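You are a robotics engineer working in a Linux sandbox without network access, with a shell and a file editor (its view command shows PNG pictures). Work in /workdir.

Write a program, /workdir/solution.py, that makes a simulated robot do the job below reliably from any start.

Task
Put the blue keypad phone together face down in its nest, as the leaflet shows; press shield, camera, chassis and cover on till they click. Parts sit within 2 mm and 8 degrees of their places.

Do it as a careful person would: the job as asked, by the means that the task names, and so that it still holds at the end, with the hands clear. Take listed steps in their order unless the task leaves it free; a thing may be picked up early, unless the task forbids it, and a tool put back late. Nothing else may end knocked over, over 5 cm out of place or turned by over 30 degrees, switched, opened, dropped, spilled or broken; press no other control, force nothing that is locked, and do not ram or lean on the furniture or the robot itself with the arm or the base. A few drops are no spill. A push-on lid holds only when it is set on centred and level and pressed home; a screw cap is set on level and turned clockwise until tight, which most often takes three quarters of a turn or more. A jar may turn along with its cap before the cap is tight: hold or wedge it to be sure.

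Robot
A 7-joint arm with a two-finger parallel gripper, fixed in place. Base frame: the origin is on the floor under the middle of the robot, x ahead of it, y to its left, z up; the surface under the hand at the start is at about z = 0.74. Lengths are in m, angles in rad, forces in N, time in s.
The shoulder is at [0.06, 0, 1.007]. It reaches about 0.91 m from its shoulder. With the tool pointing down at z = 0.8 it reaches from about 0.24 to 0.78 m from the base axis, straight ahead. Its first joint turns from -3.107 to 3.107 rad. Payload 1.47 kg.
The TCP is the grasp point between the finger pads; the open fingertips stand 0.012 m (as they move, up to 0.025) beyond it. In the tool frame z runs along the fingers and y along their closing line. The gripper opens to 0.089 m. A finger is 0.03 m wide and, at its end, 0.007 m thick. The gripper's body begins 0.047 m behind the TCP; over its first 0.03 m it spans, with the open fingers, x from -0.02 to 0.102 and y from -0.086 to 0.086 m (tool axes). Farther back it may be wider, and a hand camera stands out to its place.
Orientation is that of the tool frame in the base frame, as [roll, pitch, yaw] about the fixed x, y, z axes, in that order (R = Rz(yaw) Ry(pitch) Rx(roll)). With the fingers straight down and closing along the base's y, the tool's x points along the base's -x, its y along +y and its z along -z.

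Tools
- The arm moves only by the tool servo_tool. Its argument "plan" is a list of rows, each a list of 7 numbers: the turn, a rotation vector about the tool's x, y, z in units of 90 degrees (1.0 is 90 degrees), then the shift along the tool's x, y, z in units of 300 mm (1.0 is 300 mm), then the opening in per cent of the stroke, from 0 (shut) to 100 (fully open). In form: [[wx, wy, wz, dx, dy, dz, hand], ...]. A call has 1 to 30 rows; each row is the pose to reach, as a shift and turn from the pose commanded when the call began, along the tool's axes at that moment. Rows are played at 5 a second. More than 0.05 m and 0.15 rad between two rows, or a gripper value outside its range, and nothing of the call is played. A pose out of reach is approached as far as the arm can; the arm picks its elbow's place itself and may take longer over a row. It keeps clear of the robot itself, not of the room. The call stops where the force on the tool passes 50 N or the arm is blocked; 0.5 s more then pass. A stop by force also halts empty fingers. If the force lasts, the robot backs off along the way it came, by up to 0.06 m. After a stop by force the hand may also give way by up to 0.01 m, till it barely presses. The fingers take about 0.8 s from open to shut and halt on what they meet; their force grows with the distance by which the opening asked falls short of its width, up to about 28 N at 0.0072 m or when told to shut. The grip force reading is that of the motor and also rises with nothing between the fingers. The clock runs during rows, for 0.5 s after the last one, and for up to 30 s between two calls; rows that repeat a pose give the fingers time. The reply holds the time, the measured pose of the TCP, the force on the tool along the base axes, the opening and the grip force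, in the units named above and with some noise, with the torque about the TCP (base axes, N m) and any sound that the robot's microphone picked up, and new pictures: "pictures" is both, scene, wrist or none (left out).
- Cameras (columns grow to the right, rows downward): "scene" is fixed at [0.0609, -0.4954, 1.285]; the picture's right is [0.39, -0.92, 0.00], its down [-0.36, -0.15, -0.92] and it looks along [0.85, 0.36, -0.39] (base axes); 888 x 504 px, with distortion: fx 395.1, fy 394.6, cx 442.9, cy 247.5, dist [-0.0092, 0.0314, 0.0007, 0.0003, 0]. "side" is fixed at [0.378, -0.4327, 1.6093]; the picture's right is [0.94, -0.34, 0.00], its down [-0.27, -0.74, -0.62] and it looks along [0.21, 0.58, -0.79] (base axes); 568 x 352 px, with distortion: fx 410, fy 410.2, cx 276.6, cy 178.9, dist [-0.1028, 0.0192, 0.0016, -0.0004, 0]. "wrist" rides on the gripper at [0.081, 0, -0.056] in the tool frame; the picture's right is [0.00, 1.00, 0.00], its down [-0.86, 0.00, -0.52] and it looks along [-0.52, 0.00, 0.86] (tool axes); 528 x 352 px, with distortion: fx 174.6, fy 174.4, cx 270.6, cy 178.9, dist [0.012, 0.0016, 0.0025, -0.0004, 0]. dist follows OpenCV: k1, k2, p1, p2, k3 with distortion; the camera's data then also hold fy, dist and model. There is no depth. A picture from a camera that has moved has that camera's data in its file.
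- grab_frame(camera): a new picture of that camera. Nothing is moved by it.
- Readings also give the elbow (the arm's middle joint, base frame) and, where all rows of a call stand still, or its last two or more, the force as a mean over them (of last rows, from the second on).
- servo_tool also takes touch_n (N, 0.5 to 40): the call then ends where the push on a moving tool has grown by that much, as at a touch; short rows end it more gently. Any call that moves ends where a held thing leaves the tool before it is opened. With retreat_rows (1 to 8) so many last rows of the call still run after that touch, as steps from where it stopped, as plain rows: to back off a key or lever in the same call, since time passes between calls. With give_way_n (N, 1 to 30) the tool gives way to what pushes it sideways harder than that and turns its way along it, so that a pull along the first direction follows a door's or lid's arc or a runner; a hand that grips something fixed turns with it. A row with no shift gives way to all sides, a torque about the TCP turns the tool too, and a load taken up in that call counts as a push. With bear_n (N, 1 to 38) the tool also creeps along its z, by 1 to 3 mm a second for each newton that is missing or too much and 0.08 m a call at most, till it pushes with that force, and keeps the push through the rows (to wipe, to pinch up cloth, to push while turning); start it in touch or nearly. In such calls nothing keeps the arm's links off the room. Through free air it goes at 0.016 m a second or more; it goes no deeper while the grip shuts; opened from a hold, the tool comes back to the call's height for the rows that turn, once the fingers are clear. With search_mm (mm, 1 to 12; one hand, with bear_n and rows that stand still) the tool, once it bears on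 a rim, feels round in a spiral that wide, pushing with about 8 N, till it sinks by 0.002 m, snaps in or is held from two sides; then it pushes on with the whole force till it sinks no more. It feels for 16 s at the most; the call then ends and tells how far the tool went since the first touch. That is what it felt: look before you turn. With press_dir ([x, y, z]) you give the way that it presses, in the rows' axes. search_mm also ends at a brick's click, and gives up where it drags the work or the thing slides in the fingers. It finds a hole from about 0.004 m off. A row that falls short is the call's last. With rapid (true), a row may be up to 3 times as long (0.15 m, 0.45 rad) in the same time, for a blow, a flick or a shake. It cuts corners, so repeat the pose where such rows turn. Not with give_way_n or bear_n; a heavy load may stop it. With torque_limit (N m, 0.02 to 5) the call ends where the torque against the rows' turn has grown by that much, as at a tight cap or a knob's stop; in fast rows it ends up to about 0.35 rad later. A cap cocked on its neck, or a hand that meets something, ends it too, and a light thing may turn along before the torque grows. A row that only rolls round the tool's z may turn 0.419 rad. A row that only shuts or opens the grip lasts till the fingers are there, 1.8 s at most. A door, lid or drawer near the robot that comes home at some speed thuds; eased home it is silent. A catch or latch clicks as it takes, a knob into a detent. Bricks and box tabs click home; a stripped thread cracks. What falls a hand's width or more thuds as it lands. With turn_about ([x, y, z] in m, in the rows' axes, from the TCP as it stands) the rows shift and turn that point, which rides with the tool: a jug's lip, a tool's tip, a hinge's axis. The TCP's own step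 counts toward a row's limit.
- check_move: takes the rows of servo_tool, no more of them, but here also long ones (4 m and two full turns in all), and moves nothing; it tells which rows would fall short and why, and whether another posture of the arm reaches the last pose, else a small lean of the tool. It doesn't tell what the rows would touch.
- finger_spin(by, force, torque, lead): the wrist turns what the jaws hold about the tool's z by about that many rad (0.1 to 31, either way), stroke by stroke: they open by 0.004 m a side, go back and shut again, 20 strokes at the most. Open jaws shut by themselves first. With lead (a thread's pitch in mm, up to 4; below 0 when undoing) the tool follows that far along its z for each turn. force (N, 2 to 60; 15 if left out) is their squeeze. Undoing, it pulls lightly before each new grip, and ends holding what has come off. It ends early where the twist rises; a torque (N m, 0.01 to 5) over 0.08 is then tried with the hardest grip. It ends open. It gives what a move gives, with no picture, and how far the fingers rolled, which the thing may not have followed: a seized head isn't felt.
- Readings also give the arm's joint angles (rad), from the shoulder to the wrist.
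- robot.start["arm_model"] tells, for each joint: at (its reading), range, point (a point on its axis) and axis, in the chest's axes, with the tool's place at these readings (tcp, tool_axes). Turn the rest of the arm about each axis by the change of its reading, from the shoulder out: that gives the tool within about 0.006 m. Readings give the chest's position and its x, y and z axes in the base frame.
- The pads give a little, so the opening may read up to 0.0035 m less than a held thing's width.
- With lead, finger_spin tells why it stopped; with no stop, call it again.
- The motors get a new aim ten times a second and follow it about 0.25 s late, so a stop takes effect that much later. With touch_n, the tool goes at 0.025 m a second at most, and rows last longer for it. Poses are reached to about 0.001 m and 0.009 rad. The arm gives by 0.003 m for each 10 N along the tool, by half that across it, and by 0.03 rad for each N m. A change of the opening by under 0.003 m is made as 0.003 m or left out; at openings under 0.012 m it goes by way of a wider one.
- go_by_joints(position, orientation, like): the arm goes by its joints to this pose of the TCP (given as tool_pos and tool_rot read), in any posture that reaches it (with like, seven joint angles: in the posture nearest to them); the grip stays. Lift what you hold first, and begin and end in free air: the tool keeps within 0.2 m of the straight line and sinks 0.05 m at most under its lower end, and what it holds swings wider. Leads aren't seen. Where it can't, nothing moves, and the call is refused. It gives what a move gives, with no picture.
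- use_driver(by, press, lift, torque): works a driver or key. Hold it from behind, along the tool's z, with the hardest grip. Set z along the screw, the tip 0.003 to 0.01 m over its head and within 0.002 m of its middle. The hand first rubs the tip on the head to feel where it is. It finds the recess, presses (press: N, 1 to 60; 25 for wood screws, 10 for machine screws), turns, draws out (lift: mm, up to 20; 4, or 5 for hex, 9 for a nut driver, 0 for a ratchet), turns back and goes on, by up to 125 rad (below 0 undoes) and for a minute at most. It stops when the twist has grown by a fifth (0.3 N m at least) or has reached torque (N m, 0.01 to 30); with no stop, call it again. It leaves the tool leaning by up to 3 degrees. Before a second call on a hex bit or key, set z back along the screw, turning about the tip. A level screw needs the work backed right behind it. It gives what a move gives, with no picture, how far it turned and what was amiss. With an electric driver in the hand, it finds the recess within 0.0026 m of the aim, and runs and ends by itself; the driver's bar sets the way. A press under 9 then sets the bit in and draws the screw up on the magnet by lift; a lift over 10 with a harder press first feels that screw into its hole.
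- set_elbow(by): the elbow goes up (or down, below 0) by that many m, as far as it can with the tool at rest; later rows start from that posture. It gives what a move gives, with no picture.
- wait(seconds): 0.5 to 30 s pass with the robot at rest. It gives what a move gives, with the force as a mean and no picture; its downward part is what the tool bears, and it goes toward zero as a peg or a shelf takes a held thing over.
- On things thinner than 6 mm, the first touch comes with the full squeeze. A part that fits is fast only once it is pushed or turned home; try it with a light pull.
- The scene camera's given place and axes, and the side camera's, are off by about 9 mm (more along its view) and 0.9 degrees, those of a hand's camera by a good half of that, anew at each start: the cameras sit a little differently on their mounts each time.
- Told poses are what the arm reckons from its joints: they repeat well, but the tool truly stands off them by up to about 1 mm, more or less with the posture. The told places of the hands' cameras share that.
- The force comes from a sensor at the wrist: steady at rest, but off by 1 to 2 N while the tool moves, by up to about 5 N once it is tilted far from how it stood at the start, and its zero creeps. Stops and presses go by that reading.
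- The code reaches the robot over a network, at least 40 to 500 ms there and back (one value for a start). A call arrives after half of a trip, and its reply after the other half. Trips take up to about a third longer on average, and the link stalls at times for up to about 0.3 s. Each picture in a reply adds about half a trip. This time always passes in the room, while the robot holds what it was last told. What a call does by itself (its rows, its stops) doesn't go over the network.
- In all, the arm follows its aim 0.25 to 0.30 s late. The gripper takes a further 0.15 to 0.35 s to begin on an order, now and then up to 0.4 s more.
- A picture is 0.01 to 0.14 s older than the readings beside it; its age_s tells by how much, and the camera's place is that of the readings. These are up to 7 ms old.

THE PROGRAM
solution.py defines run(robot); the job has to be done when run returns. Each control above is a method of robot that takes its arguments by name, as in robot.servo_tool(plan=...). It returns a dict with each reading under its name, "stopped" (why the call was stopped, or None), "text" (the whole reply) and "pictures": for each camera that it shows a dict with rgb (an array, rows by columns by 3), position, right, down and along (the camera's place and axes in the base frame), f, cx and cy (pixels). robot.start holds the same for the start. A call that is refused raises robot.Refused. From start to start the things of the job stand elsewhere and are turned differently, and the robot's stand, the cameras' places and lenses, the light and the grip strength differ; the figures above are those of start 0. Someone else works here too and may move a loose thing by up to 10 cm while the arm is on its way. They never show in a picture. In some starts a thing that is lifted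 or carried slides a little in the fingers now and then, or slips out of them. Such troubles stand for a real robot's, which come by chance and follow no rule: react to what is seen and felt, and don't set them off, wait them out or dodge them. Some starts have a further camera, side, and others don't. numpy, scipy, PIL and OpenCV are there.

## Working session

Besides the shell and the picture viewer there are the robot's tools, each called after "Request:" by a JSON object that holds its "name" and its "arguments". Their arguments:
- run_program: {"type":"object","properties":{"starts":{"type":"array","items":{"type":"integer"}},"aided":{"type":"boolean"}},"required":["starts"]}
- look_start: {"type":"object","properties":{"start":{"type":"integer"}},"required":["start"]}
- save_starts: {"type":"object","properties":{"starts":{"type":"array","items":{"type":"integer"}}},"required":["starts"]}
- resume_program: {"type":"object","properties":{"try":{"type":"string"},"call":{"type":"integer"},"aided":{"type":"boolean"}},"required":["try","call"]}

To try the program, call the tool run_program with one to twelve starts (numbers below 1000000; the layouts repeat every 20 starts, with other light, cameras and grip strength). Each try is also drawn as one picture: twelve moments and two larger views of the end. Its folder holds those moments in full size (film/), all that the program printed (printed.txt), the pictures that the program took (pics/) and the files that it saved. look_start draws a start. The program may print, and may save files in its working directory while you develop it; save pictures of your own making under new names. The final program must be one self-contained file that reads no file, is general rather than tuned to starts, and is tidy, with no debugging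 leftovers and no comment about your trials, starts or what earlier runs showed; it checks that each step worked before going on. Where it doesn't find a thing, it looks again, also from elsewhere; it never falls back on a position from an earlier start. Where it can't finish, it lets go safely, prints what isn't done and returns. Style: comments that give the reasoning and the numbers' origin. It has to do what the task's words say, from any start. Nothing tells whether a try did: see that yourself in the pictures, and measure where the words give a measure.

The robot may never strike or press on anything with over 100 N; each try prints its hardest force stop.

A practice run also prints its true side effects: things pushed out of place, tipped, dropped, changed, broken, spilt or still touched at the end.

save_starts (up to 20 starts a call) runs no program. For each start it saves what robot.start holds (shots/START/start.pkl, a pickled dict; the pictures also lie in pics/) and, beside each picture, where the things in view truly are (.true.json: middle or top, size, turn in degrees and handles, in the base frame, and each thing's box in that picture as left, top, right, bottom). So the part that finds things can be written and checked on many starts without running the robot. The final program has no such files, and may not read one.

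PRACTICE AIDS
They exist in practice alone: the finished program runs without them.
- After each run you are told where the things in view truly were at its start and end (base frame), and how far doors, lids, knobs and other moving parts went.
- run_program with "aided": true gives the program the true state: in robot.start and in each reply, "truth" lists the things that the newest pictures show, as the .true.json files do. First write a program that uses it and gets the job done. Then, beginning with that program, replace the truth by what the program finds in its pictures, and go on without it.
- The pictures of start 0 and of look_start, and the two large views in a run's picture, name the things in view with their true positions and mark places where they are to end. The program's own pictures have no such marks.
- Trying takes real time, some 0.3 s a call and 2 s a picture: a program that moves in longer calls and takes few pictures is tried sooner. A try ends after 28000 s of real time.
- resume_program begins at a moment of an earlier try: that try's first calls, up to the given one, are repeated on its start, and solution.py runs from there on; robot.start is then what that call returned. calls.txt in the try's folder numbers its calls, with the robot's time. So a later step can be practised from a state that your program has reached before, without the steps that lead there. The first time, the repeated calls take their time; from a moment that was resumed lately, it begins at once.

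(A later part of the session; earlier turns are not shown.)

View /tmp/m.png

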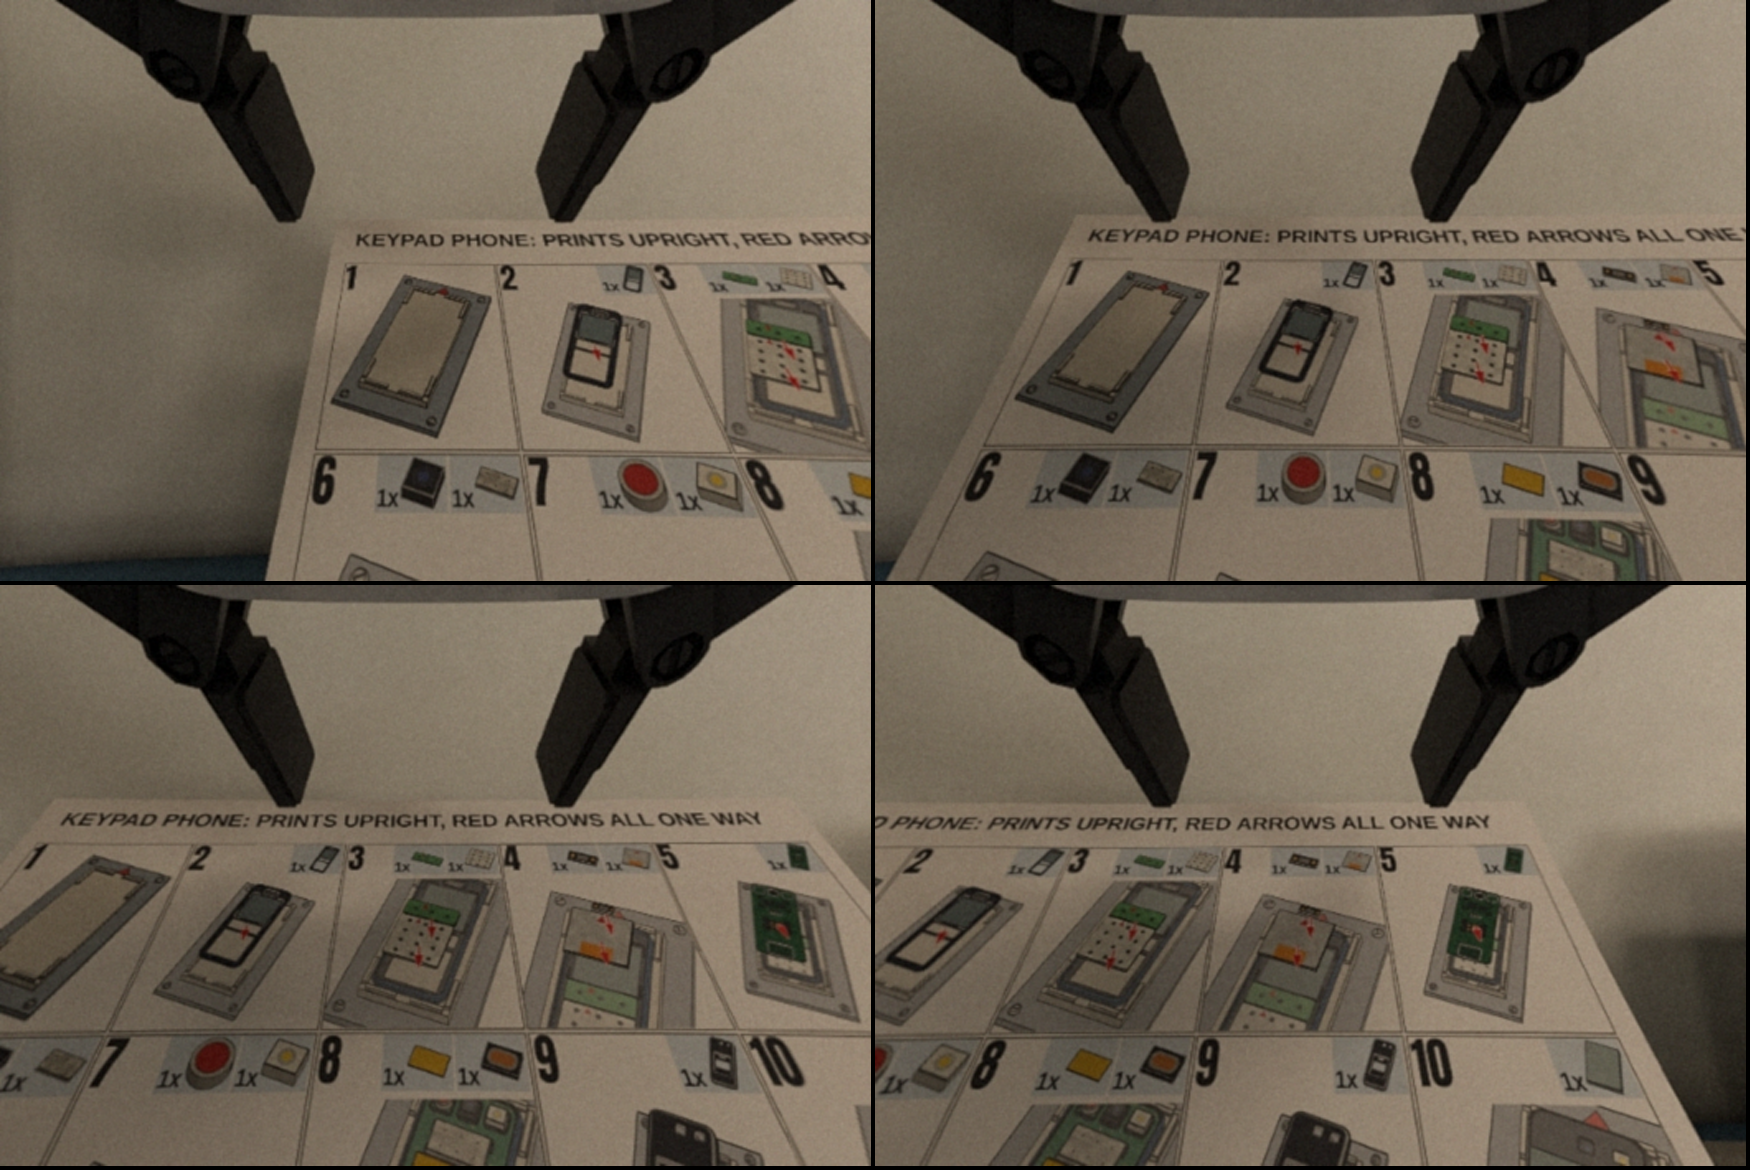

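```bash
cd /workdir && wc -l src/*.py && cat src/a_head.py src/f_parts.py src/g_job.py
```

```text
   49 src/a_head.py
   38 src/b_shapes.py
   89 src/c_parts.py
  243 src/d_vision.py
  195 src/e_arm.py
   91 src/f_parts.py
  531 src/g_job.py
 1236 total
from collections import namedtuple

import cv2
import numpy as np
from scipy.optimize import least_squares
from scipy.spatial.transform import Rotation


# ---------------------------------------------------------------------------------------------
# Poses: 4 x 4 matrices, lengths in mm
# ---------------------------------------------------------------------------------------------

def pose(x=0.0, y=0.0, z=0.0, yaw=0.0):
    T = np.eye(4)
    T[:2, :2] = [[np.cos(yaw), -np.sin(yaw)], [np.sin(yaw), np.cos(yaw)]]
    T[:3, 3] = x, y, z
    return T


def twist(v):
    """The pose of a shift v[:3] and a rotation vector v[3:]."""
    T = pose(*v[:3])
    T[:3, :3] = Rotation.from_rotvec(v[3:]).as_matrix()
    return T


def untwist(T):
    return np.r_[T[:3, 3], Rotation.from_matrix(T[:3, :3]).as_rotvec()]


def inv(T):
    return np.linalg.inv(T)


def apply(T, points):
    return np.asarray(points, float) @ T[:3, :3].T + T[:3, 3]


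def yaw_of(T):
    return np.arctan2(T[1, 0], T[0, 0])


def wrap(angle, period=2 * np.pi):
    return (angle + period / 2) % period - period / 2


def unit(angle):
    return np.array([np.cos(angle), np.sin(angle)])


# ---------------------------------------------------------------------------------------------
# The parts in the leaflet's order, and how to hold them
# ---------------------------------------------------------------------------------------------

Q = np.pi / 2

# size: width, length and height.      seat: its place in its carrier's frame, clicked home.
# turn, shift: the hand's heading off the part's y, and its offset that way, which keep the fingers
#     off what already sits round the seat.
# rim, deck: how high over the seat its fence stands, and what lies under the fingers there.
# pat: where shut fingers meet this part and no other.
Part = namedtuple('Part', 'size carrier seat turn shift rim deck pat')
PARTS = {
    'shell':      Part((54, 120, 5.8), 'nest', (0, 0, 0), 0, 0, 3.6, 0, (0, 25, 1.2)),
    'menu pad':   Part((42, 15, 4), 'shell', (0, -5.5, 0), 0, 0, 1.2, 5.8, (0, 0, 3.9)),
    'number pad': Part((42, 39, 4), 'shell', (0, -33, 0), 0, 0, 1.2, 5.8, (0, 0, 3.9)),
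    'earpiece':   Part((16, 7, 3), 'shell', (0, 51.3, 1.2), 0, -10, 1.5, 1.5, (0, -2.5, 2.7)),
    'screen':     Part((41, 41, 3), 'shell', (0, 25, 1.2), 0, 0, 1.5, 4.6, (0, 0, 2.7)),
    'board':      Part((48, 114, 1), 'shell', (0, 0, 4.2), 0, 0, 1.6, 1.6, (0, -27, 1)),
    'camera':     Part((9, 9, 5), 'board', (0, 47.3, 1), 0, -8, 1.4, 1.4, (0, 0, 4.2)),
    'shield':     Part((30, 16, 3), 'board', (0, 27.2, 1), 0, 0, 1.4, 1.4, (0, 0, 3)),
    'motor':      Part((10, 10, 4), 'board', (-15.1, 47.3, 1), -Q, -7, 1.4, 3, (-10, 0, 3.4)),
    'torch':      Part((10, 8, 5), 'board', (15.1, 47.3, 1), Q, -7, 1.4, 3, (10, 0, 4.2)),
    'SIM':        Part((25, 15, 1), 'board', (0, -9, 1), 0, 0, 1.5, 1.5, (0, 0, 1.3)),
    'speaker':    Part((22, 15, 4), 'board', (0, -46.3, 1), 0, 0, 1.4, 1.4, (0, 0, 4.1)),
    'chassis':    Part((54, 120, 7.5), 'shell', (0, 0, 3.6), 0, 0, 2.2, -0.8, (0, 4, 4.5)),
    'battery':    Part((34, 50, 5), 'chassis', (0, -9.2, 4.9), 0, 0, 2.7, 2.7, (0, 0, 5.2)),
    'cover':      Part((54, 120, 6), 'chassis', (0, 0, 5.4), 0, 0, 2.1, 0.5, (0, 0, 6)),
}
PUSH_FITS = ('camera', 'shield', 'chassis', 'cover')
PROUD = 1.1             # a push fit stands this much higher till it has clicked
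DEPTH = 4.0             # the fingertips reach this far under a part, as its pedestal is 7 mm tall; a
                        # shallow grip would let it out at the least slide
RUBBED = 8.0            # a part this near its seat is rubbed in; one farther off is picked up anew
SQUEEZE = 3.5           # asking for this much under a part's width grips it with about 18 N

# Parts that look the same after a share of a turn are taken to have turned as little as may be.
TURN_SEEN = {'motor': 0, 'camera': Q / 2, 'earpiece': Q, 'shield': Q, 'torch': Q, 'speaker': Q}

Grip = namedtuple('Grip', 'tool width')         # the tool's pose in the part's frame; the opening


def is_long(name):
    return PARTS[name].size[1] > 100


def grip_on(name, lean, shift, skew=0.0):
    """A grip across the part. A leaning finger dips only its near corner, the toe; that goes 5 mm
    short of the point to be held."""
    part = PARTS[name]
    toe, across = 5.0 if lean else FINGER, part.size[1 if part.turn else 0]
    held = pose(*(shift * unit(Q + part.turn)), toe * np.sin(lean) - DEPTH)
    return Grip(held @ hand(Q + part.turn + skew, lean) @ pose(FINGER - toe, 0, -tip(across)),
                across / np.cos(skew) + 2 * toe * abs(np.tan(skew)))


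def seated(name):
    """The drawing of a part with the dark gap that rings it in its seat."""
    if name in ('shell', 'chassis', 'cover'):
        return DRAWINGS[name]
    w, h, _ = PARTS[name].size
    gap = rect(w + 1.6, h + 1.6, r=5 if name in ('motor', 'board') else 0)
    return [flat(gap, 0.1, (30, 30, 30)), *DRAWINGS[name]]


def spread_for(name, spread):
    """The motor is round: pictures tell nothing of its turn."""
    return spread[:5] + (1e-4,) if name == 'motor' else spread


def distance(A, B):
    return np.linalg.norm(A[:2, 3] - B[:2, 3])


def covers(solids, P, T):
    """Whether the middle of T lies within the outline of a drawing at P."""
    return bool((np.abs((inv(P) @ T)[:2, 3]) < solids[0].outlines[0].max(0) + 2).all())


def is_free(name, T, spots):
    """Whether the part could lie at T, with the others at their spots."""
    return not any(covers(DRAWINGS[n], P, T) or covers(DRAWINGS[name], T, P)
                   for n, P in spots.items() if n != name)


def misfit(name, A, B):
    """How far a corner of the part is carried, along x or y, from the pose A to the pose B."""
    w, h, _ = PARTS[name].size
    corners = box((-w / 2, w / 2), (-h / 2, h / 2), (0,))
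    return np.abs(apply(inv(A) @ B, corners) - corners)[:, :2].max()

# ---------------------------------------------------------------------------------------------
# The job
# ---------------------------------------------------------------------------------------------

NEST_FLOOR = 754.0      # roughly, 14 mm over the table; it is then felt
REST, ON_MAT, ON_TABLE, ON_PHONE = -1.0, -8.0, -14.0, 6.0       # heights from the nest's floor

# Viewpoints in the nest's frame that take in the rests to its left and right.
STATION = [(-215, 80), (-215, -10), (-215, -100), (215, -100), (215, -10), (215, 80)]

# Looks at the nest: the hand's turn, lean and height, and the point under the camera. The turned
# ones tell the camera's place from the nest's; those from far aside tell its turn.
NEST_VIEWS = [(0, 0.3, 85, 0, 15), (0, 0.3, 70, 120, 10), (0, 0.3, 70, -120, 10),
              (1.4, 0, 55, -15, 0), (-1.4, 0, 55, 15, 0), (0, 0.45, 36, 0, 0), (0, 0, 35, 0, 60)]

Load = namedtuple('Load', 'grip held')          # held: the part's pose in the tool's frame


class Unfinished(Exception):
    """The job can't be brought to its end."""


class Assembly:
    def __init__(self, robot):
        self.arm = Arm(robot)
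        self.nest = pose(z=NEST_FLOOR)
        self.placed = {}        # poses of what sits in the nest
        self.spots = {}         # where each loose part was last seen
        self.seat = None        # where the part in hand is to go
        self.load = None        # what the hand holds
        self.back = 125.0       # how far behind the nest's middle the table is known to be free
        self.pats = [0.0]       # how much higher than drawn the seated parts have felt

    # --- getting about

    def travel(self, T, opening=None, **options):
        """To T, crossing with the fingertips 7 mm over the finished phone, the highest thing here."""
        A, height = self.arm.aim, self.nest[2, 3] + 24
        stops = [raised(P, height) for P in (A, T) if raised(P, height)[2, 3] > P[2, 3] + 1]
        self.arm.go(*(stops if distance(A, T) > 8 else []), T, opening=opening, **options)

    def within_reach(self, T, point, most=0.3):
        """The tool pose T, tipped outward about `point` as far as the arm needs."""
        pivot = pose(*point, yaw_of(self.nest))
        for tilt in np.arange(0, most + 0.01, 0.03):
            P = pivot @ twist([0, 0, 0, tilt, 0, 0]) @ inv(pivot) @ T
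            if reachable(P):
                break
        return P

    def over(self, point, H, height):
        """The tool, turned like H, with its camera straight over `point` and its tips `height` up."""
        T = H.copy()
        T[:2, 3] = point[:2] - (T[:3, :3] @ (self.arm.mount @ self.arm.mount_error)[:3, 3])[:2]
        T[2, 3] = point[2]
        return raised(self.within_reach(raised(T, point[2] + height), point), point[2] + height)

    def roomy(self, T):
        """The camera's housing must clear the side wall, and the leaflet, which leans back by 25
        degrees."""
        housing = box((self.arm.mount[0, 3] + 25,), (-20, 20), (-47,))
        x, y, z = apply(inv(self.nest) @ T, housing).T
        return (y < self.back + 0.47 * (z - ON_TABLE)).all() and (x > -405).all()

    def top_view(self, name, T, grip, opening=None, ahead=0.0):
        """A picture from straight over a part, or over its seat. Taking both alike cancels most of
        what error is left in the camera's place. The lens sees only 14 degrees ahead of straight
        down, so it goes toward a long part's far end. With no grip to go by, it looks outward."""
        H = T @ grip.tool if grip else hand(bearing(T), 0.3)
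        ahead = max(ahead, PARTS[name].size[1] / 2 - 18 if grip else 0) * unit(yaw_of(H))
        level = max(T[2, 3], self.nest[2, 3] + REST)
        self.travel(self.over((*(T[:2, 3] + ahead), level), H, 26), opening)
        return self.arm.look()

    # --- the nest

    def find_nest(self):
        """Looks ahead and to both sides from close by the robot, where there is surely room. The
        nest's top end is the one away from the robot."""
        arm = self.arm
        arm.go_by_joints(pose(400, 60, 1020) @ hand(0.4, 0.75))
        for height in (1020, 1100):
            for heading in (0.4, 1.1, -0.3, 1.8, -1.0):
                arm.go(pose(400, 60, height) @ hand(heading, 0.75), opening=STROKE)
                view = arm.look(margin=6)
                T = self.sight_nest(view, pose(*(SHOULDER[:2] + 500 * unit(heading)), NEST_FLOOR), 500, np.pi)
                if T is not None:
                    turn = 0 if T[:2, 1] @ unit(bearing(T)) > 0 else np.pi
                    self.nest = pose(*T[:2, 3], NEST_FLOOR, yaw_of(T) + turn)
                    # Looking round may have twisted the upper arm; this sets the elbow upright.
                    arm.go_by_joints(pose(*(SHOULDER[:2] + 520 * unit(bearing(T))), 900) @ hand(bearing(T)))
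                    return
        raise Unfinished('the nest is not in sight')

    @staticmethod
    def sight_nest(view, around, radius, turn):
        """The nest scores over 0.55, other things on the bench about 0.3 at most."""
        for T in [P for _, P in search(view, NEST, TABLE, around, radius, turn)] + [around]:
            f = fit([view], NEST, T, TABLE, spread=(20, 20, 20, 1e-4, 1e-4, 0.3), coarse=7)
            log('  nest?', f.score, f.seen, f.pose)
            if f.score * f.seen > 0.48:
                return f.pose
        return None

    def calibrate(self):
        """The hand camera sits up to 20 mm and a degree off its told place. Looks at the nest from
        all sides and a touch on its floor give that error and the nest's pose together."""
        arm, looks = self.arm, []
        for turn, lean, height, x, y in NEST_VIEWS:
            for higher in (0, 30, 60):
                H = self.nest @ hand(Q + turn, lean)
                self.travel(self.over(apply(self.nest, (x, y, 0)), H, height + higher))
                view = arm.look(margin=6)
                T = self.sight_nest(view, self.nest, 40, 0.15)
                if T is not None:
                    looks.append((view, fit([view], NEST, T, TABLE, spread=FREE, coarse=0)))
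                    self.adjust(looks, NEST_FLOOR)
                    break
        if len(looks) < len(NEST_VIEWS) - 1:
            raise Unfinished('the nest is not seen well enough')
        floors = []
        for heading in (Q, 0):
            self.travel(above(self.nest, tip(0) + 8) @ hand(heading), opening=0)
            arm.grip(0)
            floors.append(arm.sound_height(16))
            arm.rise(8)
        if None in floors:
            raise Unfinished('no floor is felt in the nest')
        self.adjust(looks, np.mean(floors))
        log('X', D(np.eye(4), arm.mount_error), 'nest', self.nest, np.array(floors), 'res', np.array([np.linalg.norm(D(v.told @ arm.mount_error @ inv(v.camera) @ f.pose, self.nest)[:3]) for v, f in looks]))

    def adjust(self, looks, floor):
        """The camera's error and the nest's pose that agree best with the looks taken so far."""
        arm_noise = np.diag([0.15, 0.15, 0.15, 1e-3, 1e-3, 1e-3]) ** 2
        terms = [(view.told, inv(view.camera) @ f.pose, np.linalg.cholesky(inv(inv(f.info) + arm_noise)).T)
                 for view, f in looks]
        scale = np.array([8, 8, 8, 0.015, 0.015, 0.015, 8, 8, 0.015])

        def misses(p):
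            T = pose(p[6], p[7], floor, p[8])
            return np.concatenate([W @ untwist(inv(told @ twist(p[:6]) @ sight) @ T) for told, sight, W in terms]
                                  + [(p / scale)[:6]])

        guess = [*untwist(self.arm.mount_error), *self.nest[:2, 3], yaw_of(self.nest)]
        p = least_squares(misses, guess, loss='soft_l1', f_scale=2, x_scale=scale).x
        self.arm.mount_error = twist(p[:6])
        self.nest = pose(p[6], p[7], floor, p[8])

    # --- finding parts

    def look_round(self, points, height):
        """Pictures from over the given points of the nest's frame."""
        views = []
        for x, y in points:
            self.travel(self.over(apply(self.nest, (x, y, 0)), self.nest @ hand(Q, 0.3), height), STROKE)
            views.append(self.arm.look())
        return views

    def scene(self, name, T):
        """The ground's colour at T, and the other things there."""
        if distance(T, self.nest) > 100:
            return MAT if T[2, 3] > self.nest[2, 3] + ON_MAT - 1.5 else TABLE, []
        return TABLE, [(NEST, self.nest)] + [(seated(n), P) for n, P in self.placed.items() if n != name]

    def matches(self, name, view, around, radius, turn, ground=MAT):
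        """Poses of the part near `around`, each with its likeness: the mean of the search's score,
        which weighs hue, and the fit's, which weighs shape. From close by, true parts reach 0.6
        and look-alikes 0.5 at most."""
        solids, found = DRAWINGS[name], []
        for score, T in search(view, solids, ground, around, radius, min(turn, TURN_SEEN.get(name, turn))):
< truncated lines 321-390 >
...(self, name, grip, opening=None):
        """Over the phone's bare lower end the picture would hold too little to go by, so it is
        taken no farther down than 20 mm from the middle."""
        return self.top_view(name, self.seat, grip, opening, -20 - PARTS[name].seat[1])

    def follow(self, name, view, extra=()):
        """Follows the phone, which shifts in its nest, and then sets the seat by its carrier alone.
        That last fit has less to go by, so it is held close and not kept."""
        carrier = PARTS[name].carrier
        if carrier == 'nest':
            return
        shell, whole = self.placed['shell'], []
        for n, P in self.placed.items():
            M = inv(shell) @ P
            whole += [s._replace(outlines=[o @ M[:2, :2].T + M[:2, 3] for o in s.outlines],
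                                 z0=s.z0 + M[2, 3], z1=s.z1 + M[2, 3]) for s in seated(n)]
        f = fit([view], whole, shell, TABLE, [(NEST, self.nest), *extra], (1, 1, 1e-3, 1e-4, 1e-4, 0.01), 1.5)
        log('  whole', f.score, f.seen, D(shell, f.pose)[[0, 1, 5]], 'in nest', D(self.nest, f.pose)[[0, 1, 5]])
        if f.score < 0.25:
            return
        self.placed = {n: f.pose @ inv(shell) @ P for n, P in self.placed.items()}
        T = self.placed[carrier]
        ground, others = self.scene(carrier, T)
        f = fit([view], seated(carrier), T, ground, [*others, *extra], (0.3, 0.3, 1e-3, 1e-4, 1e-4, 0.003), 0)
        log('  carrier', f.score, f.seen, D(T, f.pose)[[0, 1, 5]])
        self.seat = f.pose @ pose(*PARTS[name].seat)

    # --- picking and placing

    def hand_at_seat(self, name, held):
        """A hand that is turned sideways gains no reach by leaning. It may tip, part and all, by
        up to 12 degrees: 2 mm across these small parts."""
        return self.within_reach(self.seat @ inv(held), self.seat[:3, 3], 0.21 if PARTS[name].turn else 0)

    def plan_grip(self, name, T, skews=(0.0,)):
        """The most upright grip that the arm reaches both at T and at the seat. It stays near the
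        middle, since the rails under a long part stick out from 33 mm on."""
        options = [(0, PARTS[name].shift), (0, -10)] + [(lean, 0) for lean in np.arange(0.15, 0.8, 0.1)]
        for _, lean, shift, skew in sorted((lean + abs(shift) / 150 + abs(skew), lean, shift, skew)
                                           for lean, shift in options for skew in skews):
            grip = grip_on(name, lean, shift, skew)
            if all(reachable(P) and self.roomy(P) for P in (T @ grip.tool, self.hand_at_seat(name, inv(grip.tool)))):
                log('grip', name, lean, shift, skew)
                return grip
        return None

    def close_on(self, name, T, grip, top):
        """Brings the open fingers round the part, and gives its pose. A second look from half way,
        before their shadow falls on it, gives its height if it is off its rest."""
        arm, part, solids = self.arm, PARTS[name], DRAWINGS[name]
        halfway = raised(T @ grip.tool, self.nest[2, 3] + 25)
        halfway[:2, 3] = (halfway[:2, 3] + arm.aim[:2, 3]) / 2
        self.travel(halfway, min(STROKE, grip.width + 12))
        slant = arm.look()
        f = fit([top, slant], solids, T, *self.scene(name, T), spread_for(name, LEVEL), 4)
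        score = compare(slant, solids, f.pose, *self.scene(name, T), 0.7)[2]
        log('  located', f.score, score, D(T, f.pose), truth(name))
        show(f'{name}_b', [slant], [(solids, f.pose)])
        if score < 0.1:
            raise Hitch(f'the {name} is not where it was')
        if score > 0.4 and abs(f.pose[2, 3] - T[2, 3]) > 3:
            T = self.spots[name] = f.pose
        goal = T @ grip.tool
        if covers(NEST, self.nest, T) and 'board' in self.placed:
            # Lower down, the fingers would take hold of a fence and lift the board.
            goal = above(goal, max(0, self.nest[2, 3] + 7.1 - toe_height(goal, grip.width)))
        self.travel(above(goal, 9), step=15)
        if arm.feel(9, force=3, step=2.3):
            # Off its rest the fingers meet the ground, and grip what stands over that.
            goal = above(goal, arm.tool[2, 3] - goal[2, 3] + 0.3)
            log('  !! ground', toe_height(goal, grip.width) - T[2, 3])
            if toe_height(goal, grip.width) > T[2, 3] + part.size[2] - 0.5:
                raise Hitch(f'the fingers do not get round the {name}')
        arm.land(goal, 0.45, 5)
        return T

    def swing(self, name, T, top):
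        """A long part that lies across the arm's way is out of reach for a square grip. Fingers that
        close on it askew turn it on its rails till it is square to them, and so within reach."""
        arm = self.arm
        off = wrap(bearing(T) - yaw_of(T) - Q, np.pi)
        grip = self.plan_grip(name, T, np.sign(off) * np.arange(0.3, 0.65, 0.1))
        if grip is None or not is_long(name):
            raise Unfinished(f'the {name} is out of reach')
        T = self.close_on(name, T, grip, top)
        arm.grip(PARTS[name].size[0] - SQUEEZE)
        log('  skew grip', np.degrees(off), arm.opening, arm.reply['grip_force'], arm.force)
        arm.grip(min(STROKE, grip.width + 12))
        arm.go(above(arm.aim, 20), step=5)
        turned = T @ pose(yaw=wrap(heading_of(grip.tool) - Q))
        for _, P in search(arm.look(), DRAWINGS[name], MAT, turned, 30, 0.6, 1):
            self.spots[name] = P
        log('  swung', turned, self.spots[name], truth(name))

    def pick(self, name, T, grip, top):
        arm = self.arm
        T = self.close_on(name, T, grip, top)
        arm.grip(grip.width - SQUEEZE)
        log('  gripped', arm.opening, arm.reply['grip_force'], arm.force, arm.miss(T @ grip.tool, 50))
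        if not arm.holds() or arm.opening > grip.width + 2:
            raise Hitch(f'the {name} is not gripped as it should be')
        # The pads centre the part and square it; along them it stays where it lay.
        view = arm.look(grip.width, 0.5)
        x, _, z, _, pitch, _ = untwist(inv(T @ grip.tool) @ view.tool)
        self.load = Load(grip, inv(grip.tool @ twist([x, 0, z, 0, pitch, 0])))
        log('  in grip', truth(name), view.tool @ self.load.held)
        show(f'{name}_c', [view], [(DRAWINGS[name], view.tool @ self.load.held)])
        arm.go(above(arm.aim, 10), step=3)

    def place(self, name):
        """The fingers reach below the part, so it is let go with their tips 1 mm over the phone, and
        slides down between them."""
        arm, part, (grip, held) = self.arm, PARTS[name], self.load
        goal, seat = self.hand_at_seat(name, held), self.seat[2, 3]
        foot = apply(goal @ held, corners_of(DRAWINGS[name][:1]) * (1, 1, 0))[:, 2].min()
        hover = above(goal, 1.0 + seat + max(part.rim - foot, part.deck - toe_height(goal, grip.width)))
        self.travel(above(hover, 4), step=20)
        arm.land(hover, 0.2, max(part.size) / 2)
        log('  hover', arm.miss(goal, max(part.size) / 2), arm.force)
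        if not arm.holds():
            raise Hitch(f'the {name} slipped out')
        log('  before release', arm.tool @ held, arm.opening, arm.reply['grip_force'])
        # Fingers that leave at speed fling a light part, so they first only take off their squeeze.
        arm.grip(grip.width + 0.6)
        self.load, self.spots[name] = None, self.seat
        arm.grip(grip.width + 5)
        arm.go(above(arm.aim, 8), step=3)

    # --- seating

    def inspect(self, name, grip):
        """Where the part lies, measured against its carrier in one picture."""
        solids = seated(name)
        view = self.seat_view(name, grip)
        T = above(self.seat, PROUD if name in PUSH_FITS else 0)
        ground, others = self.scene(name, T)
        f = fit([view], solids, T, ground, others, spread_for(name, FLAT), 1.5)
        if f.score < 0.6:
            near = [fit([view], solids, P, ground, others, spread_for(name, FLAT), 1.5) for _, P in
                    search(view, DRAWINGS[name], GREEN, T, 10, min(0.3, TURN_SEEN.get(name, 1)), 2)]
            f = max([f, *near], key=lambda f: f.score)
        show(f'{name}_f', [view], [(solids, f.pose)])
        log('  !! low score' if f.score < 0.4 else '  score', f.score, D(T, f.pose))
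        if f.score < 0.3:
            raise Hitch(f'the {name} is not seen in its seat')
        if not is_long(name):
            self.follow(name, view, [(solids, f.pose)])
        log('  RESULT', f.score, D(self.seat, f.pose)[[0, 1, 5]], misfit(name, self.seat, f.pose), truth(name))
        self.spots[name] = above(f.pose, self.seat[2, 3] - f.pose[2, 3])
        return self.spots[name]

    def pat(self, name, T):
        """Sets the shut fingers on the part at T; gives how much higher it stands than when home.
        Fingers that have to tip for reach are set down by their lower edge."""
        arm, point = self.arm, T @ pose(*PARTS[name].pat)
        heading, half = (Q, FINGER) if name == 'camera' else (0, 7)
        P = point @ pose(z=tip(0)) @ hand(heading)
        if not reachable(P):
            P = self.within_reach(point @ pose(0, half - 2, tip(0)) @ hand(heading), point[:3, 3])
        self.travel(above(P, 9), 0)
        arm.grip(0)
        arm.land(above(P, 4), 0.5, 1)
        height = arm.sound_height(8)
        if height is None:
            raise Hitch(f'the {name} is not felt in its seat')
        log('  PAT', height - point[2, 3], np.median(self.pats), arm.force)
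        return height - point[2, 3]

    def rub(self, name, T):
        """Draws a part that rides on its fence toward its seat under the fingers. The fence stops
        it, so the fingers go 1 mm farther, which the arm's play takes up."""
        arm = self.arm
        shift, turn = self.seat[:3, 3] - T[:3, 3], wrap(yaw_of(self.seat) - yaw_of(T))
        shift *= 1 + 1 / max(np.linalg.norm(shift), 0.3)
        log('  !! rub', shift, np.degrees(turn))
        arm.play([pose(*(t * shift)) @ T @ pose(yaw=t * turn) @ inv(T) @ arm.aim
                  for t in (*np.linspace(0, 1, 8), 1, 1)], bear_n=3)

    def press(self, name):
        """Presses harder step by step till the click. The arm gives outward under load and would
        drag the part, so each step also eases off the sideways force."""
        arm = self.arm
        heard, z, last = arm.clicks, arm.tool[2, 3], 3
        for force in (8, 13, 18, 23, 28, 33, 38):
            side = 0.15 * arm.force[:2] - 0.07 * (force - last) * unit(bearing(arm.aim))
            arm.play([pose(*(side * k / 3)) @ arm.aim for k in (1, 2, 3, 3)],
                     bear_n=force, press_dir=(-arm.aim[2, :3]).tolist())
            last = force
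            log('  press', force, arm.tool[2, 3] - z, arm.force)
            if arm.clicks > heard:
                break
        log('  CLICK', arm.clicks > heard)

    def settle(self, name, grip, clicks):
        """Looks and feels that the part is in its seat, and clicks it home if it is a push fit. A
        fence leaves a part 0.8 mm of play and holds it 1.3 mm up if it rides on it."""
        arm = self.arm
        for attempt in range(4):
            T = self.inspect(name, grip)
            off = misfit(name, self.seat, T)
            if off > RUBBED:
                raise Hitch(f'the {name} lies beside its seat')
            proud = PROUD if name in PUSH_FITS and arm.clicks == clicks else 0
            height = self.pat(name, T) - proud
            if height < np.median(self.pats) - 2:
                raise Hitch(f'the {name} is not felt in its seat')
            # A part that a rub does not move and that lies low is in, and only seen amiss. The
            # ends of a long push fit are seen only to 2 mm or so, but its click tells the truth.
            allowed = 1.3 + attempt * (0.6 if is_long(name) else 0.3)
            if proud and is_long(name) and attempt != 1:
                allowed = 3.0
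            home = height < np.median(self.pats) + 0.8 and off < allowed
            if not home:
                self.rub(name, T)
            elif proud:
                self.press(name)
            arm.rise(8)
            if home and (name not in PUSH_FITS or arm.clicks > clicks):
                self.placed[name] = T
                self.pats.append(height)
                return
        raise Hitch(f'the {name} does not go home')

    # --- the steps in order

    def back_off(self, name):
        """After a hitch: up and a little back, and on with the part if it is still in the hand."""
        arm = self.arm
        if self.load and not arm.holds():
            T = arm.tool @ self.load.held
            self.load, self.spots[name] = None, pose(*T[:2, 3], self.nest[2, 3] + REST, yaw_of(T))
        if not self.load and arm.holds():
            arm.grip(min(STROKE, arm.opening + 8))
        self.retreat(25)

    def retreat(self, by):
        arm = self.arm
        arm.rise(20)
        arm.play(arm.line(arm.aim, pose(*(-by * unit(bearing(arm.aim))), by) @ arm.aim, 20))

    def install(self, name):
        part, clicks = PARTS[name], self.arm.clicks
        self.seat = self.placed.get(part.carrier, self.nest) @ pose(*part.seat)
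        for _ in range(8):
            try:
                if self.load is None:
                    grip = self.plan_grip(name, self.spots[name]) or grip_on(name, 0, 0)
                    if name != 'shell' and distance(self.spots[name], self.nest) > 100:
                        self.follow(name, self.seat_view(name, grip, 60))
                    T, top = self.locate(name)
                    if misfit(name, self.seat, T) > 2.5:
                        grip = self.plan_grip(name, T)
                        if grip is None:
                            self.swing(name, T, top)
                            continue
                        self.pick(name, T, grip, top)
                if self.load:
                    grip = self.load.grip
                    self.place(name)
                return self.settle(name, grip, clicks)
            except Hitch as why:
                print(f'{name}: {why}; trying again')
                log('  !! Hitch', why, truth(name))
                self.back_off(name)
        raise Unfinished(f'the {name} would not go into its seat')

    def run(self):
        self.find_nest()
        self.calibrate()
        self.spots = dict.fromkeys(PARTS, self.nest @ pose(0, -150, REST))
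        self.survey(42)
        for name in PARTS:
            self.install(name)

    def withdraw(self):
        """Lets go just over what lies under the hand, and goes up and back toward the robot."""
        arm = self.arm
        arm.aim = arm.tool
        if arm.holds():
            arm.feel(45, step=3)
            arm.grip(min(STROKE, arm.opening + 8))
        self.retreat(80)


def run(robot):
    job = Assembly(robot)
    try:
        job.run()
    except (Unfinished, Hitch, robot.Refused) as why:
        print(f'Not done: {why}. Still to be fitted:', ', '.join(n for n in PARTS if n not in job.placed))
    job.withdraw()
```

```bash
cd /workdir && cat src/e_arm.py src/b_shapes.py
```

```text
# ---------------------------------------------------------------------------------------------
# The arm
# ---------------------------------------------------------------------------------------------

SHOULDER = np.array([60.0, 0.0, 1007.0])
STROKE = 88.8       # mm between the open fingers
FINGER = 15.0       # half of a finger's width


def hand(heading, lean=0.0):
    """The tool pointing down with its camera toward `heading`; a lean tips the fingers that way."""
    return pose(yaw=heading) @ twist([0, 0, 0, 0, -lean, 0]) @ np.diag([1.0, -1, -1, 1])


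def tip(opening):
    """How far the fingertips stand beyond the TCP: they swing on links of 55 mm."""
    return np.sqrt(55 ** 2 - (opening / 2 - 9) ** 2) - 29.85


def above(T, height):
    return pose(z=height) @ T


def box(x, y, z):
    return [(a, b, c) for a in x for b in y for c in z]


def toe_height(T, opening):
    """The height of the lowest corner of the fingertips, which are 7 mm thick."""
    side = opening / 2 + 7
    return apply(T, box((-FINGER, FINGER), (-side, side), (tip(opening),)))[:, 2].min()


def raised(T, height):
    """The tool pose T, lifted if need be to have the fingertips at `height` whatever the opening."""
    return above(T, max(0, height - toe_height(T, 18)))


def bearing(T):
    return np.arctan2(T[1, 3] - SHOULDER[1], T[0, 3] - SHOULDER[0])


def tilt_of(T):
    """The level rotation vector that takes straight down into the tool's z."""
    return np.cross([0, 0, -1], T[:3, 2]) / np.sinc(np.arccos(min(-T[2, 2], 1)) / np.pi)


def heading_of(T):
    return yaw_of(twist([0, 0, 0, *-tilt_of(T)]) @ T)


def wrist_turn(T):
    """About the last joint's angle: the camera's heading, counted from straight outward."""
    return wrap(heading_of(T) - bearing(T))


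def reachable(T):
    """The wrist sits 267 mm behind the TCP and 76 mm off its axis, at most 647 mm from the shoulder;
    7 mm of that are kept in hand. The last joint stops at 3.05 rad."""
    x, y, z = apply(inv(T), SHOULDER)
    return np.hypot(np.hypot(x, y) - 76, z + 267) < 640 and abs(wrist_turn(T)) < 2.8


class Hitch(Exception):
    """A step went wrong, and may be tried again."""


class Arm:
    """Moves in base coordinates. Rows count from the pose last commanded, which is kept in `aim`."""

    def __init__(self, robot):
        self.robot = robot
        self.clicks = 0
        self.read(robot.start)
        self.aim, self.asked = self.tool, self.opening
        self.mount = None               # the hand camera's told pose in the tool frame
        self.mount_error = np.eye(4)    # its true pose in the told one

    def read(self, reply):
        self.reply = reply
        self.tool = pose(*(1000 * np.array(reply['tool_pos'], float)))
        self.tool[:3, :3] = Rotation.from_euler('xyz', reply['tool_rot']).as_matrix()
        self.opening = 1000 * reply['opening']
        self.force = np.array(reply['contact_force'], float)
        self.clicks += sum(reply.get('text', '').count(word) for word in ('snap', 'click'))

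    def play(self, poses, **options):
        """Runs through poses, five a second; tells whether nothing stopped it."""
        for first in range(0, len(poses), 30):
            chunk = poses[first:first + 30]
            steps = [untwist(inv(self.aim) @ T) for T in chunk]
            percent = float(np.clip(100 * self.asked / STROKE, 0, 100))
            plan = [[*(s[3:] / (np.pi / 2)).tolist(), *(s[:3] / 300).tolist(), percent] for s in steps]
            self.read(self.robot.servo_tool(plan=plan, **options))
            if self.reply['stopped'] or 'out of reach' in self.reply['text']:
                self.aim = self.tool
                return False
            self.aim = chunk[-1]
        return True

    @staticmethod
    def line(A, B, step):
        """Poses from A to B, `step` mm apart at most and eased at both ends. The hand turns by way
        of straight outward, since the last joint can't pass the opposite heading."""
        turn = wrist_turn(B) - wrist_turn(A) + wrap(bearing(B) - bearing(A))
        start = np.r_[A[:3, 3], tilt_of(A)]
        change = np.r_[B[:3, 3], tilt_of(B)] - start
        rows = max(np.linalg.norm(change[:3]) / step, (abs(turn) + np.linalg.norm(change[3:])) / 0.13)
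        count = int(np.ceil(rows)) + 2 if rows > 1 else 1
        speeds = [min(k + 1, count - k, 3) for k in range(count)]
        return [twist(start + t * change) @ hand(heading_of(A) + t * turn)
                for t in np.cumsum(speeds) / np.sum(speeds)]

    def go(self, *stops, step=25.0, opening=None, **options):
        """Goes through the given poses in straight lines and comes to rest."""
        if opening is not None:
            self.asked = opening
        poses = [self.aim]
        for T in stops:
            poses += self.line(poses[-1], T, step)
        if not self.play(poses[1:] + poses[-1:], **options):
            raise Hitch(self.reply['stopped'] or 'out of reach')

    def go_by_joints(self, T):
        """To T with the elbow up and the last joint near the middle of its range."""
        rpy = Rotation.from_matrix(T[:3, :3]).as_euler('xyz')
        self.read(self.robot.go_by_joints(position=(T[:3, 3] / 1000).tolist(), orientation=rpy.tolist(),
                                          like=[float(bearing(T)), 0.1, 0, 1.8, 0, 1.4, 0]))
        self.aim = self.tool

    def rise(self, height):
        """Straight up from a touch. Under load the pose commanded lies beyond the one read, by
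        0.35 mm a newton, so the aim is taken anew in free air."""
        self.aim = self.tool
        poses = self.line(self.aim, above(self.aim, height + 0.35 * max(self.force[2], 0)), 3)
        self.play(poses + poses[-1:])
        self.aim = self.tool

    def grip(self, opening):
        self.asked = opening
        self.play([self.aim] * 5)

    def holds(self):
        """Empty fingers get to within 0.7 mm of the opening asked."""
        return self.opening > self.asked + 1.8

    def miss(self, T, lever):
        """How far off T the fingertips are: along x, y and z, and by the turn at `lever` mm."""
        point = (0, 0, tip(self.opening))
        shift = apply(self.tool, point) - apply(T, point)
        return np.r_[shift, lever * untwist(self.tool @ inv(T))[5]]

    def land(self, T, within, lever, tries=24):
        """Comes to rest about `within` mm from T. The joints move in steps worth 0.5 to 1 mm, which
        leaves a scatter of 0.3 mm, so the hand hops anew till its reading is good."""
        for k in range(tries):
            miss = np.abs(self.miss(T, lever))
            if max(*(miss[:2] + 0.5 * miss[3]), miss[2] / 2) < within * (1 + k / 16):
                return True
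            self.aim = self.aim @ twist(0.6 * untwist(inv(self.aim) @ self.tool))
            if not self.play([above(T, 3), above(T, 3), above(T, 1), T, T]):
                return False
        return False

    def feel(self, depth, force=2.0, step=1.0):
        """Sinks by `depth` mm at most, till the push has grown by `force`; tells whether it has."""
        count = int(np.ceil(depth / step))
        return not self.play([above(self.aim, -depth * (k + 1) / count) for k in range(count)],
                             touch_n=force)

    def sound_height(self, depth):
        """The height of what the fingertips meet within `depth` mm, or None. A stop may leave them
        a joint's step clear of it, so they go down again, by 1 mm or about 2.5 N."""
        if not self.feel(depth):
            return None
        self.play([above(self.aim, -1)] * 2)
        return toe_height(self.tool, self.opening)

    def look(self, width=0.0, margin=1.0):
        """A picture from the hand, less what its fingers hide when they hold a thing of `width`."""
        view = View(self.robot.grab_frame(camera='wrist')['pictures']['wrist'])
        if self.mount is None:
            self.mount = inv(self.tool) @ view.told
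        view.tool = view.told @ inv(self.mount)
        view.camera = view.told @ self.mount_error
        y, z, m = max(self.opening, width) / 2, tip(self.opening), margin
        for side in (1, -1):
            pad = box((-FINGER - m, FINGER + m), (side * (y - m), side * (y + 7 + m)), (z - 45, z + m))
            rib = box((-8 - m, 8 + m), (side * (y + 6), side * (y + 14 + m)), (z - 45, z - 9 + m))
            link = box((-18 - m, 18 + m), (side * (y + 4 - m), side * (y + 20 + m)), (z - 45, z - 38 + m))
            for body in (pad, rib, link + box((-18, 18), (side * 6, side * 88), (-60, -50))):
                view.hide(view.tool, body)
        view.hide(view.tool, box((-22, 22 + m), (-50, 50), (-70, -45 + m)))
        return view

# ---------------------------------------------------------------------------------------------
# Drawings of the things: upright prisms and flat prints
# ---------------------------------------------------------------------------------------------

Solid = namedtuple('Solid', 'outlines z0 z1 top sides')


def rect(w, h, x=0.0, y=0.0, r=0.0):
    """Counter-clockwise outline of a rectangle about (x, y) with corner radius r."""
    arc = np.linspace(0, np.pi / 2, 6) if r else [0.0]
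    corners = [(1, 1), (-1, 1), (-1, -1), (1, -1)]
    return np.array([np.array([x + i * (w / 2 - r), y + j * (h / 2 - r)])
                     + r * unit(a + k * np.pi / 2) for k, (i, j) in enumerate(corners) for a in arc])


def disc(d, x=0.0, y=0.0):
    return rect(d, d, x, y, d / 2)


def arrow(w, h, x, y):
    """A triangle that points along +y from its base at y."""
    return np.array([[x - w / 2, y], [x + w / 2, y], [x, y + h]])


def dim(colour, by):
    return tuple(int(by * c) for c in colour)


def prism(outline, z0, z1, top, side=None, holes=()):
    """The walls of holes get less light than the outer ones."""
    side = side or dim(top, 0.8)
    return Solid([outline] + [hole[::-1] for hole in holes], z0, z1, top,
                 [side] + [dim(side, 0.5)] * len(holes))


def flat(outline, z, colour):
    return prism(outline, z, z, colour)
```

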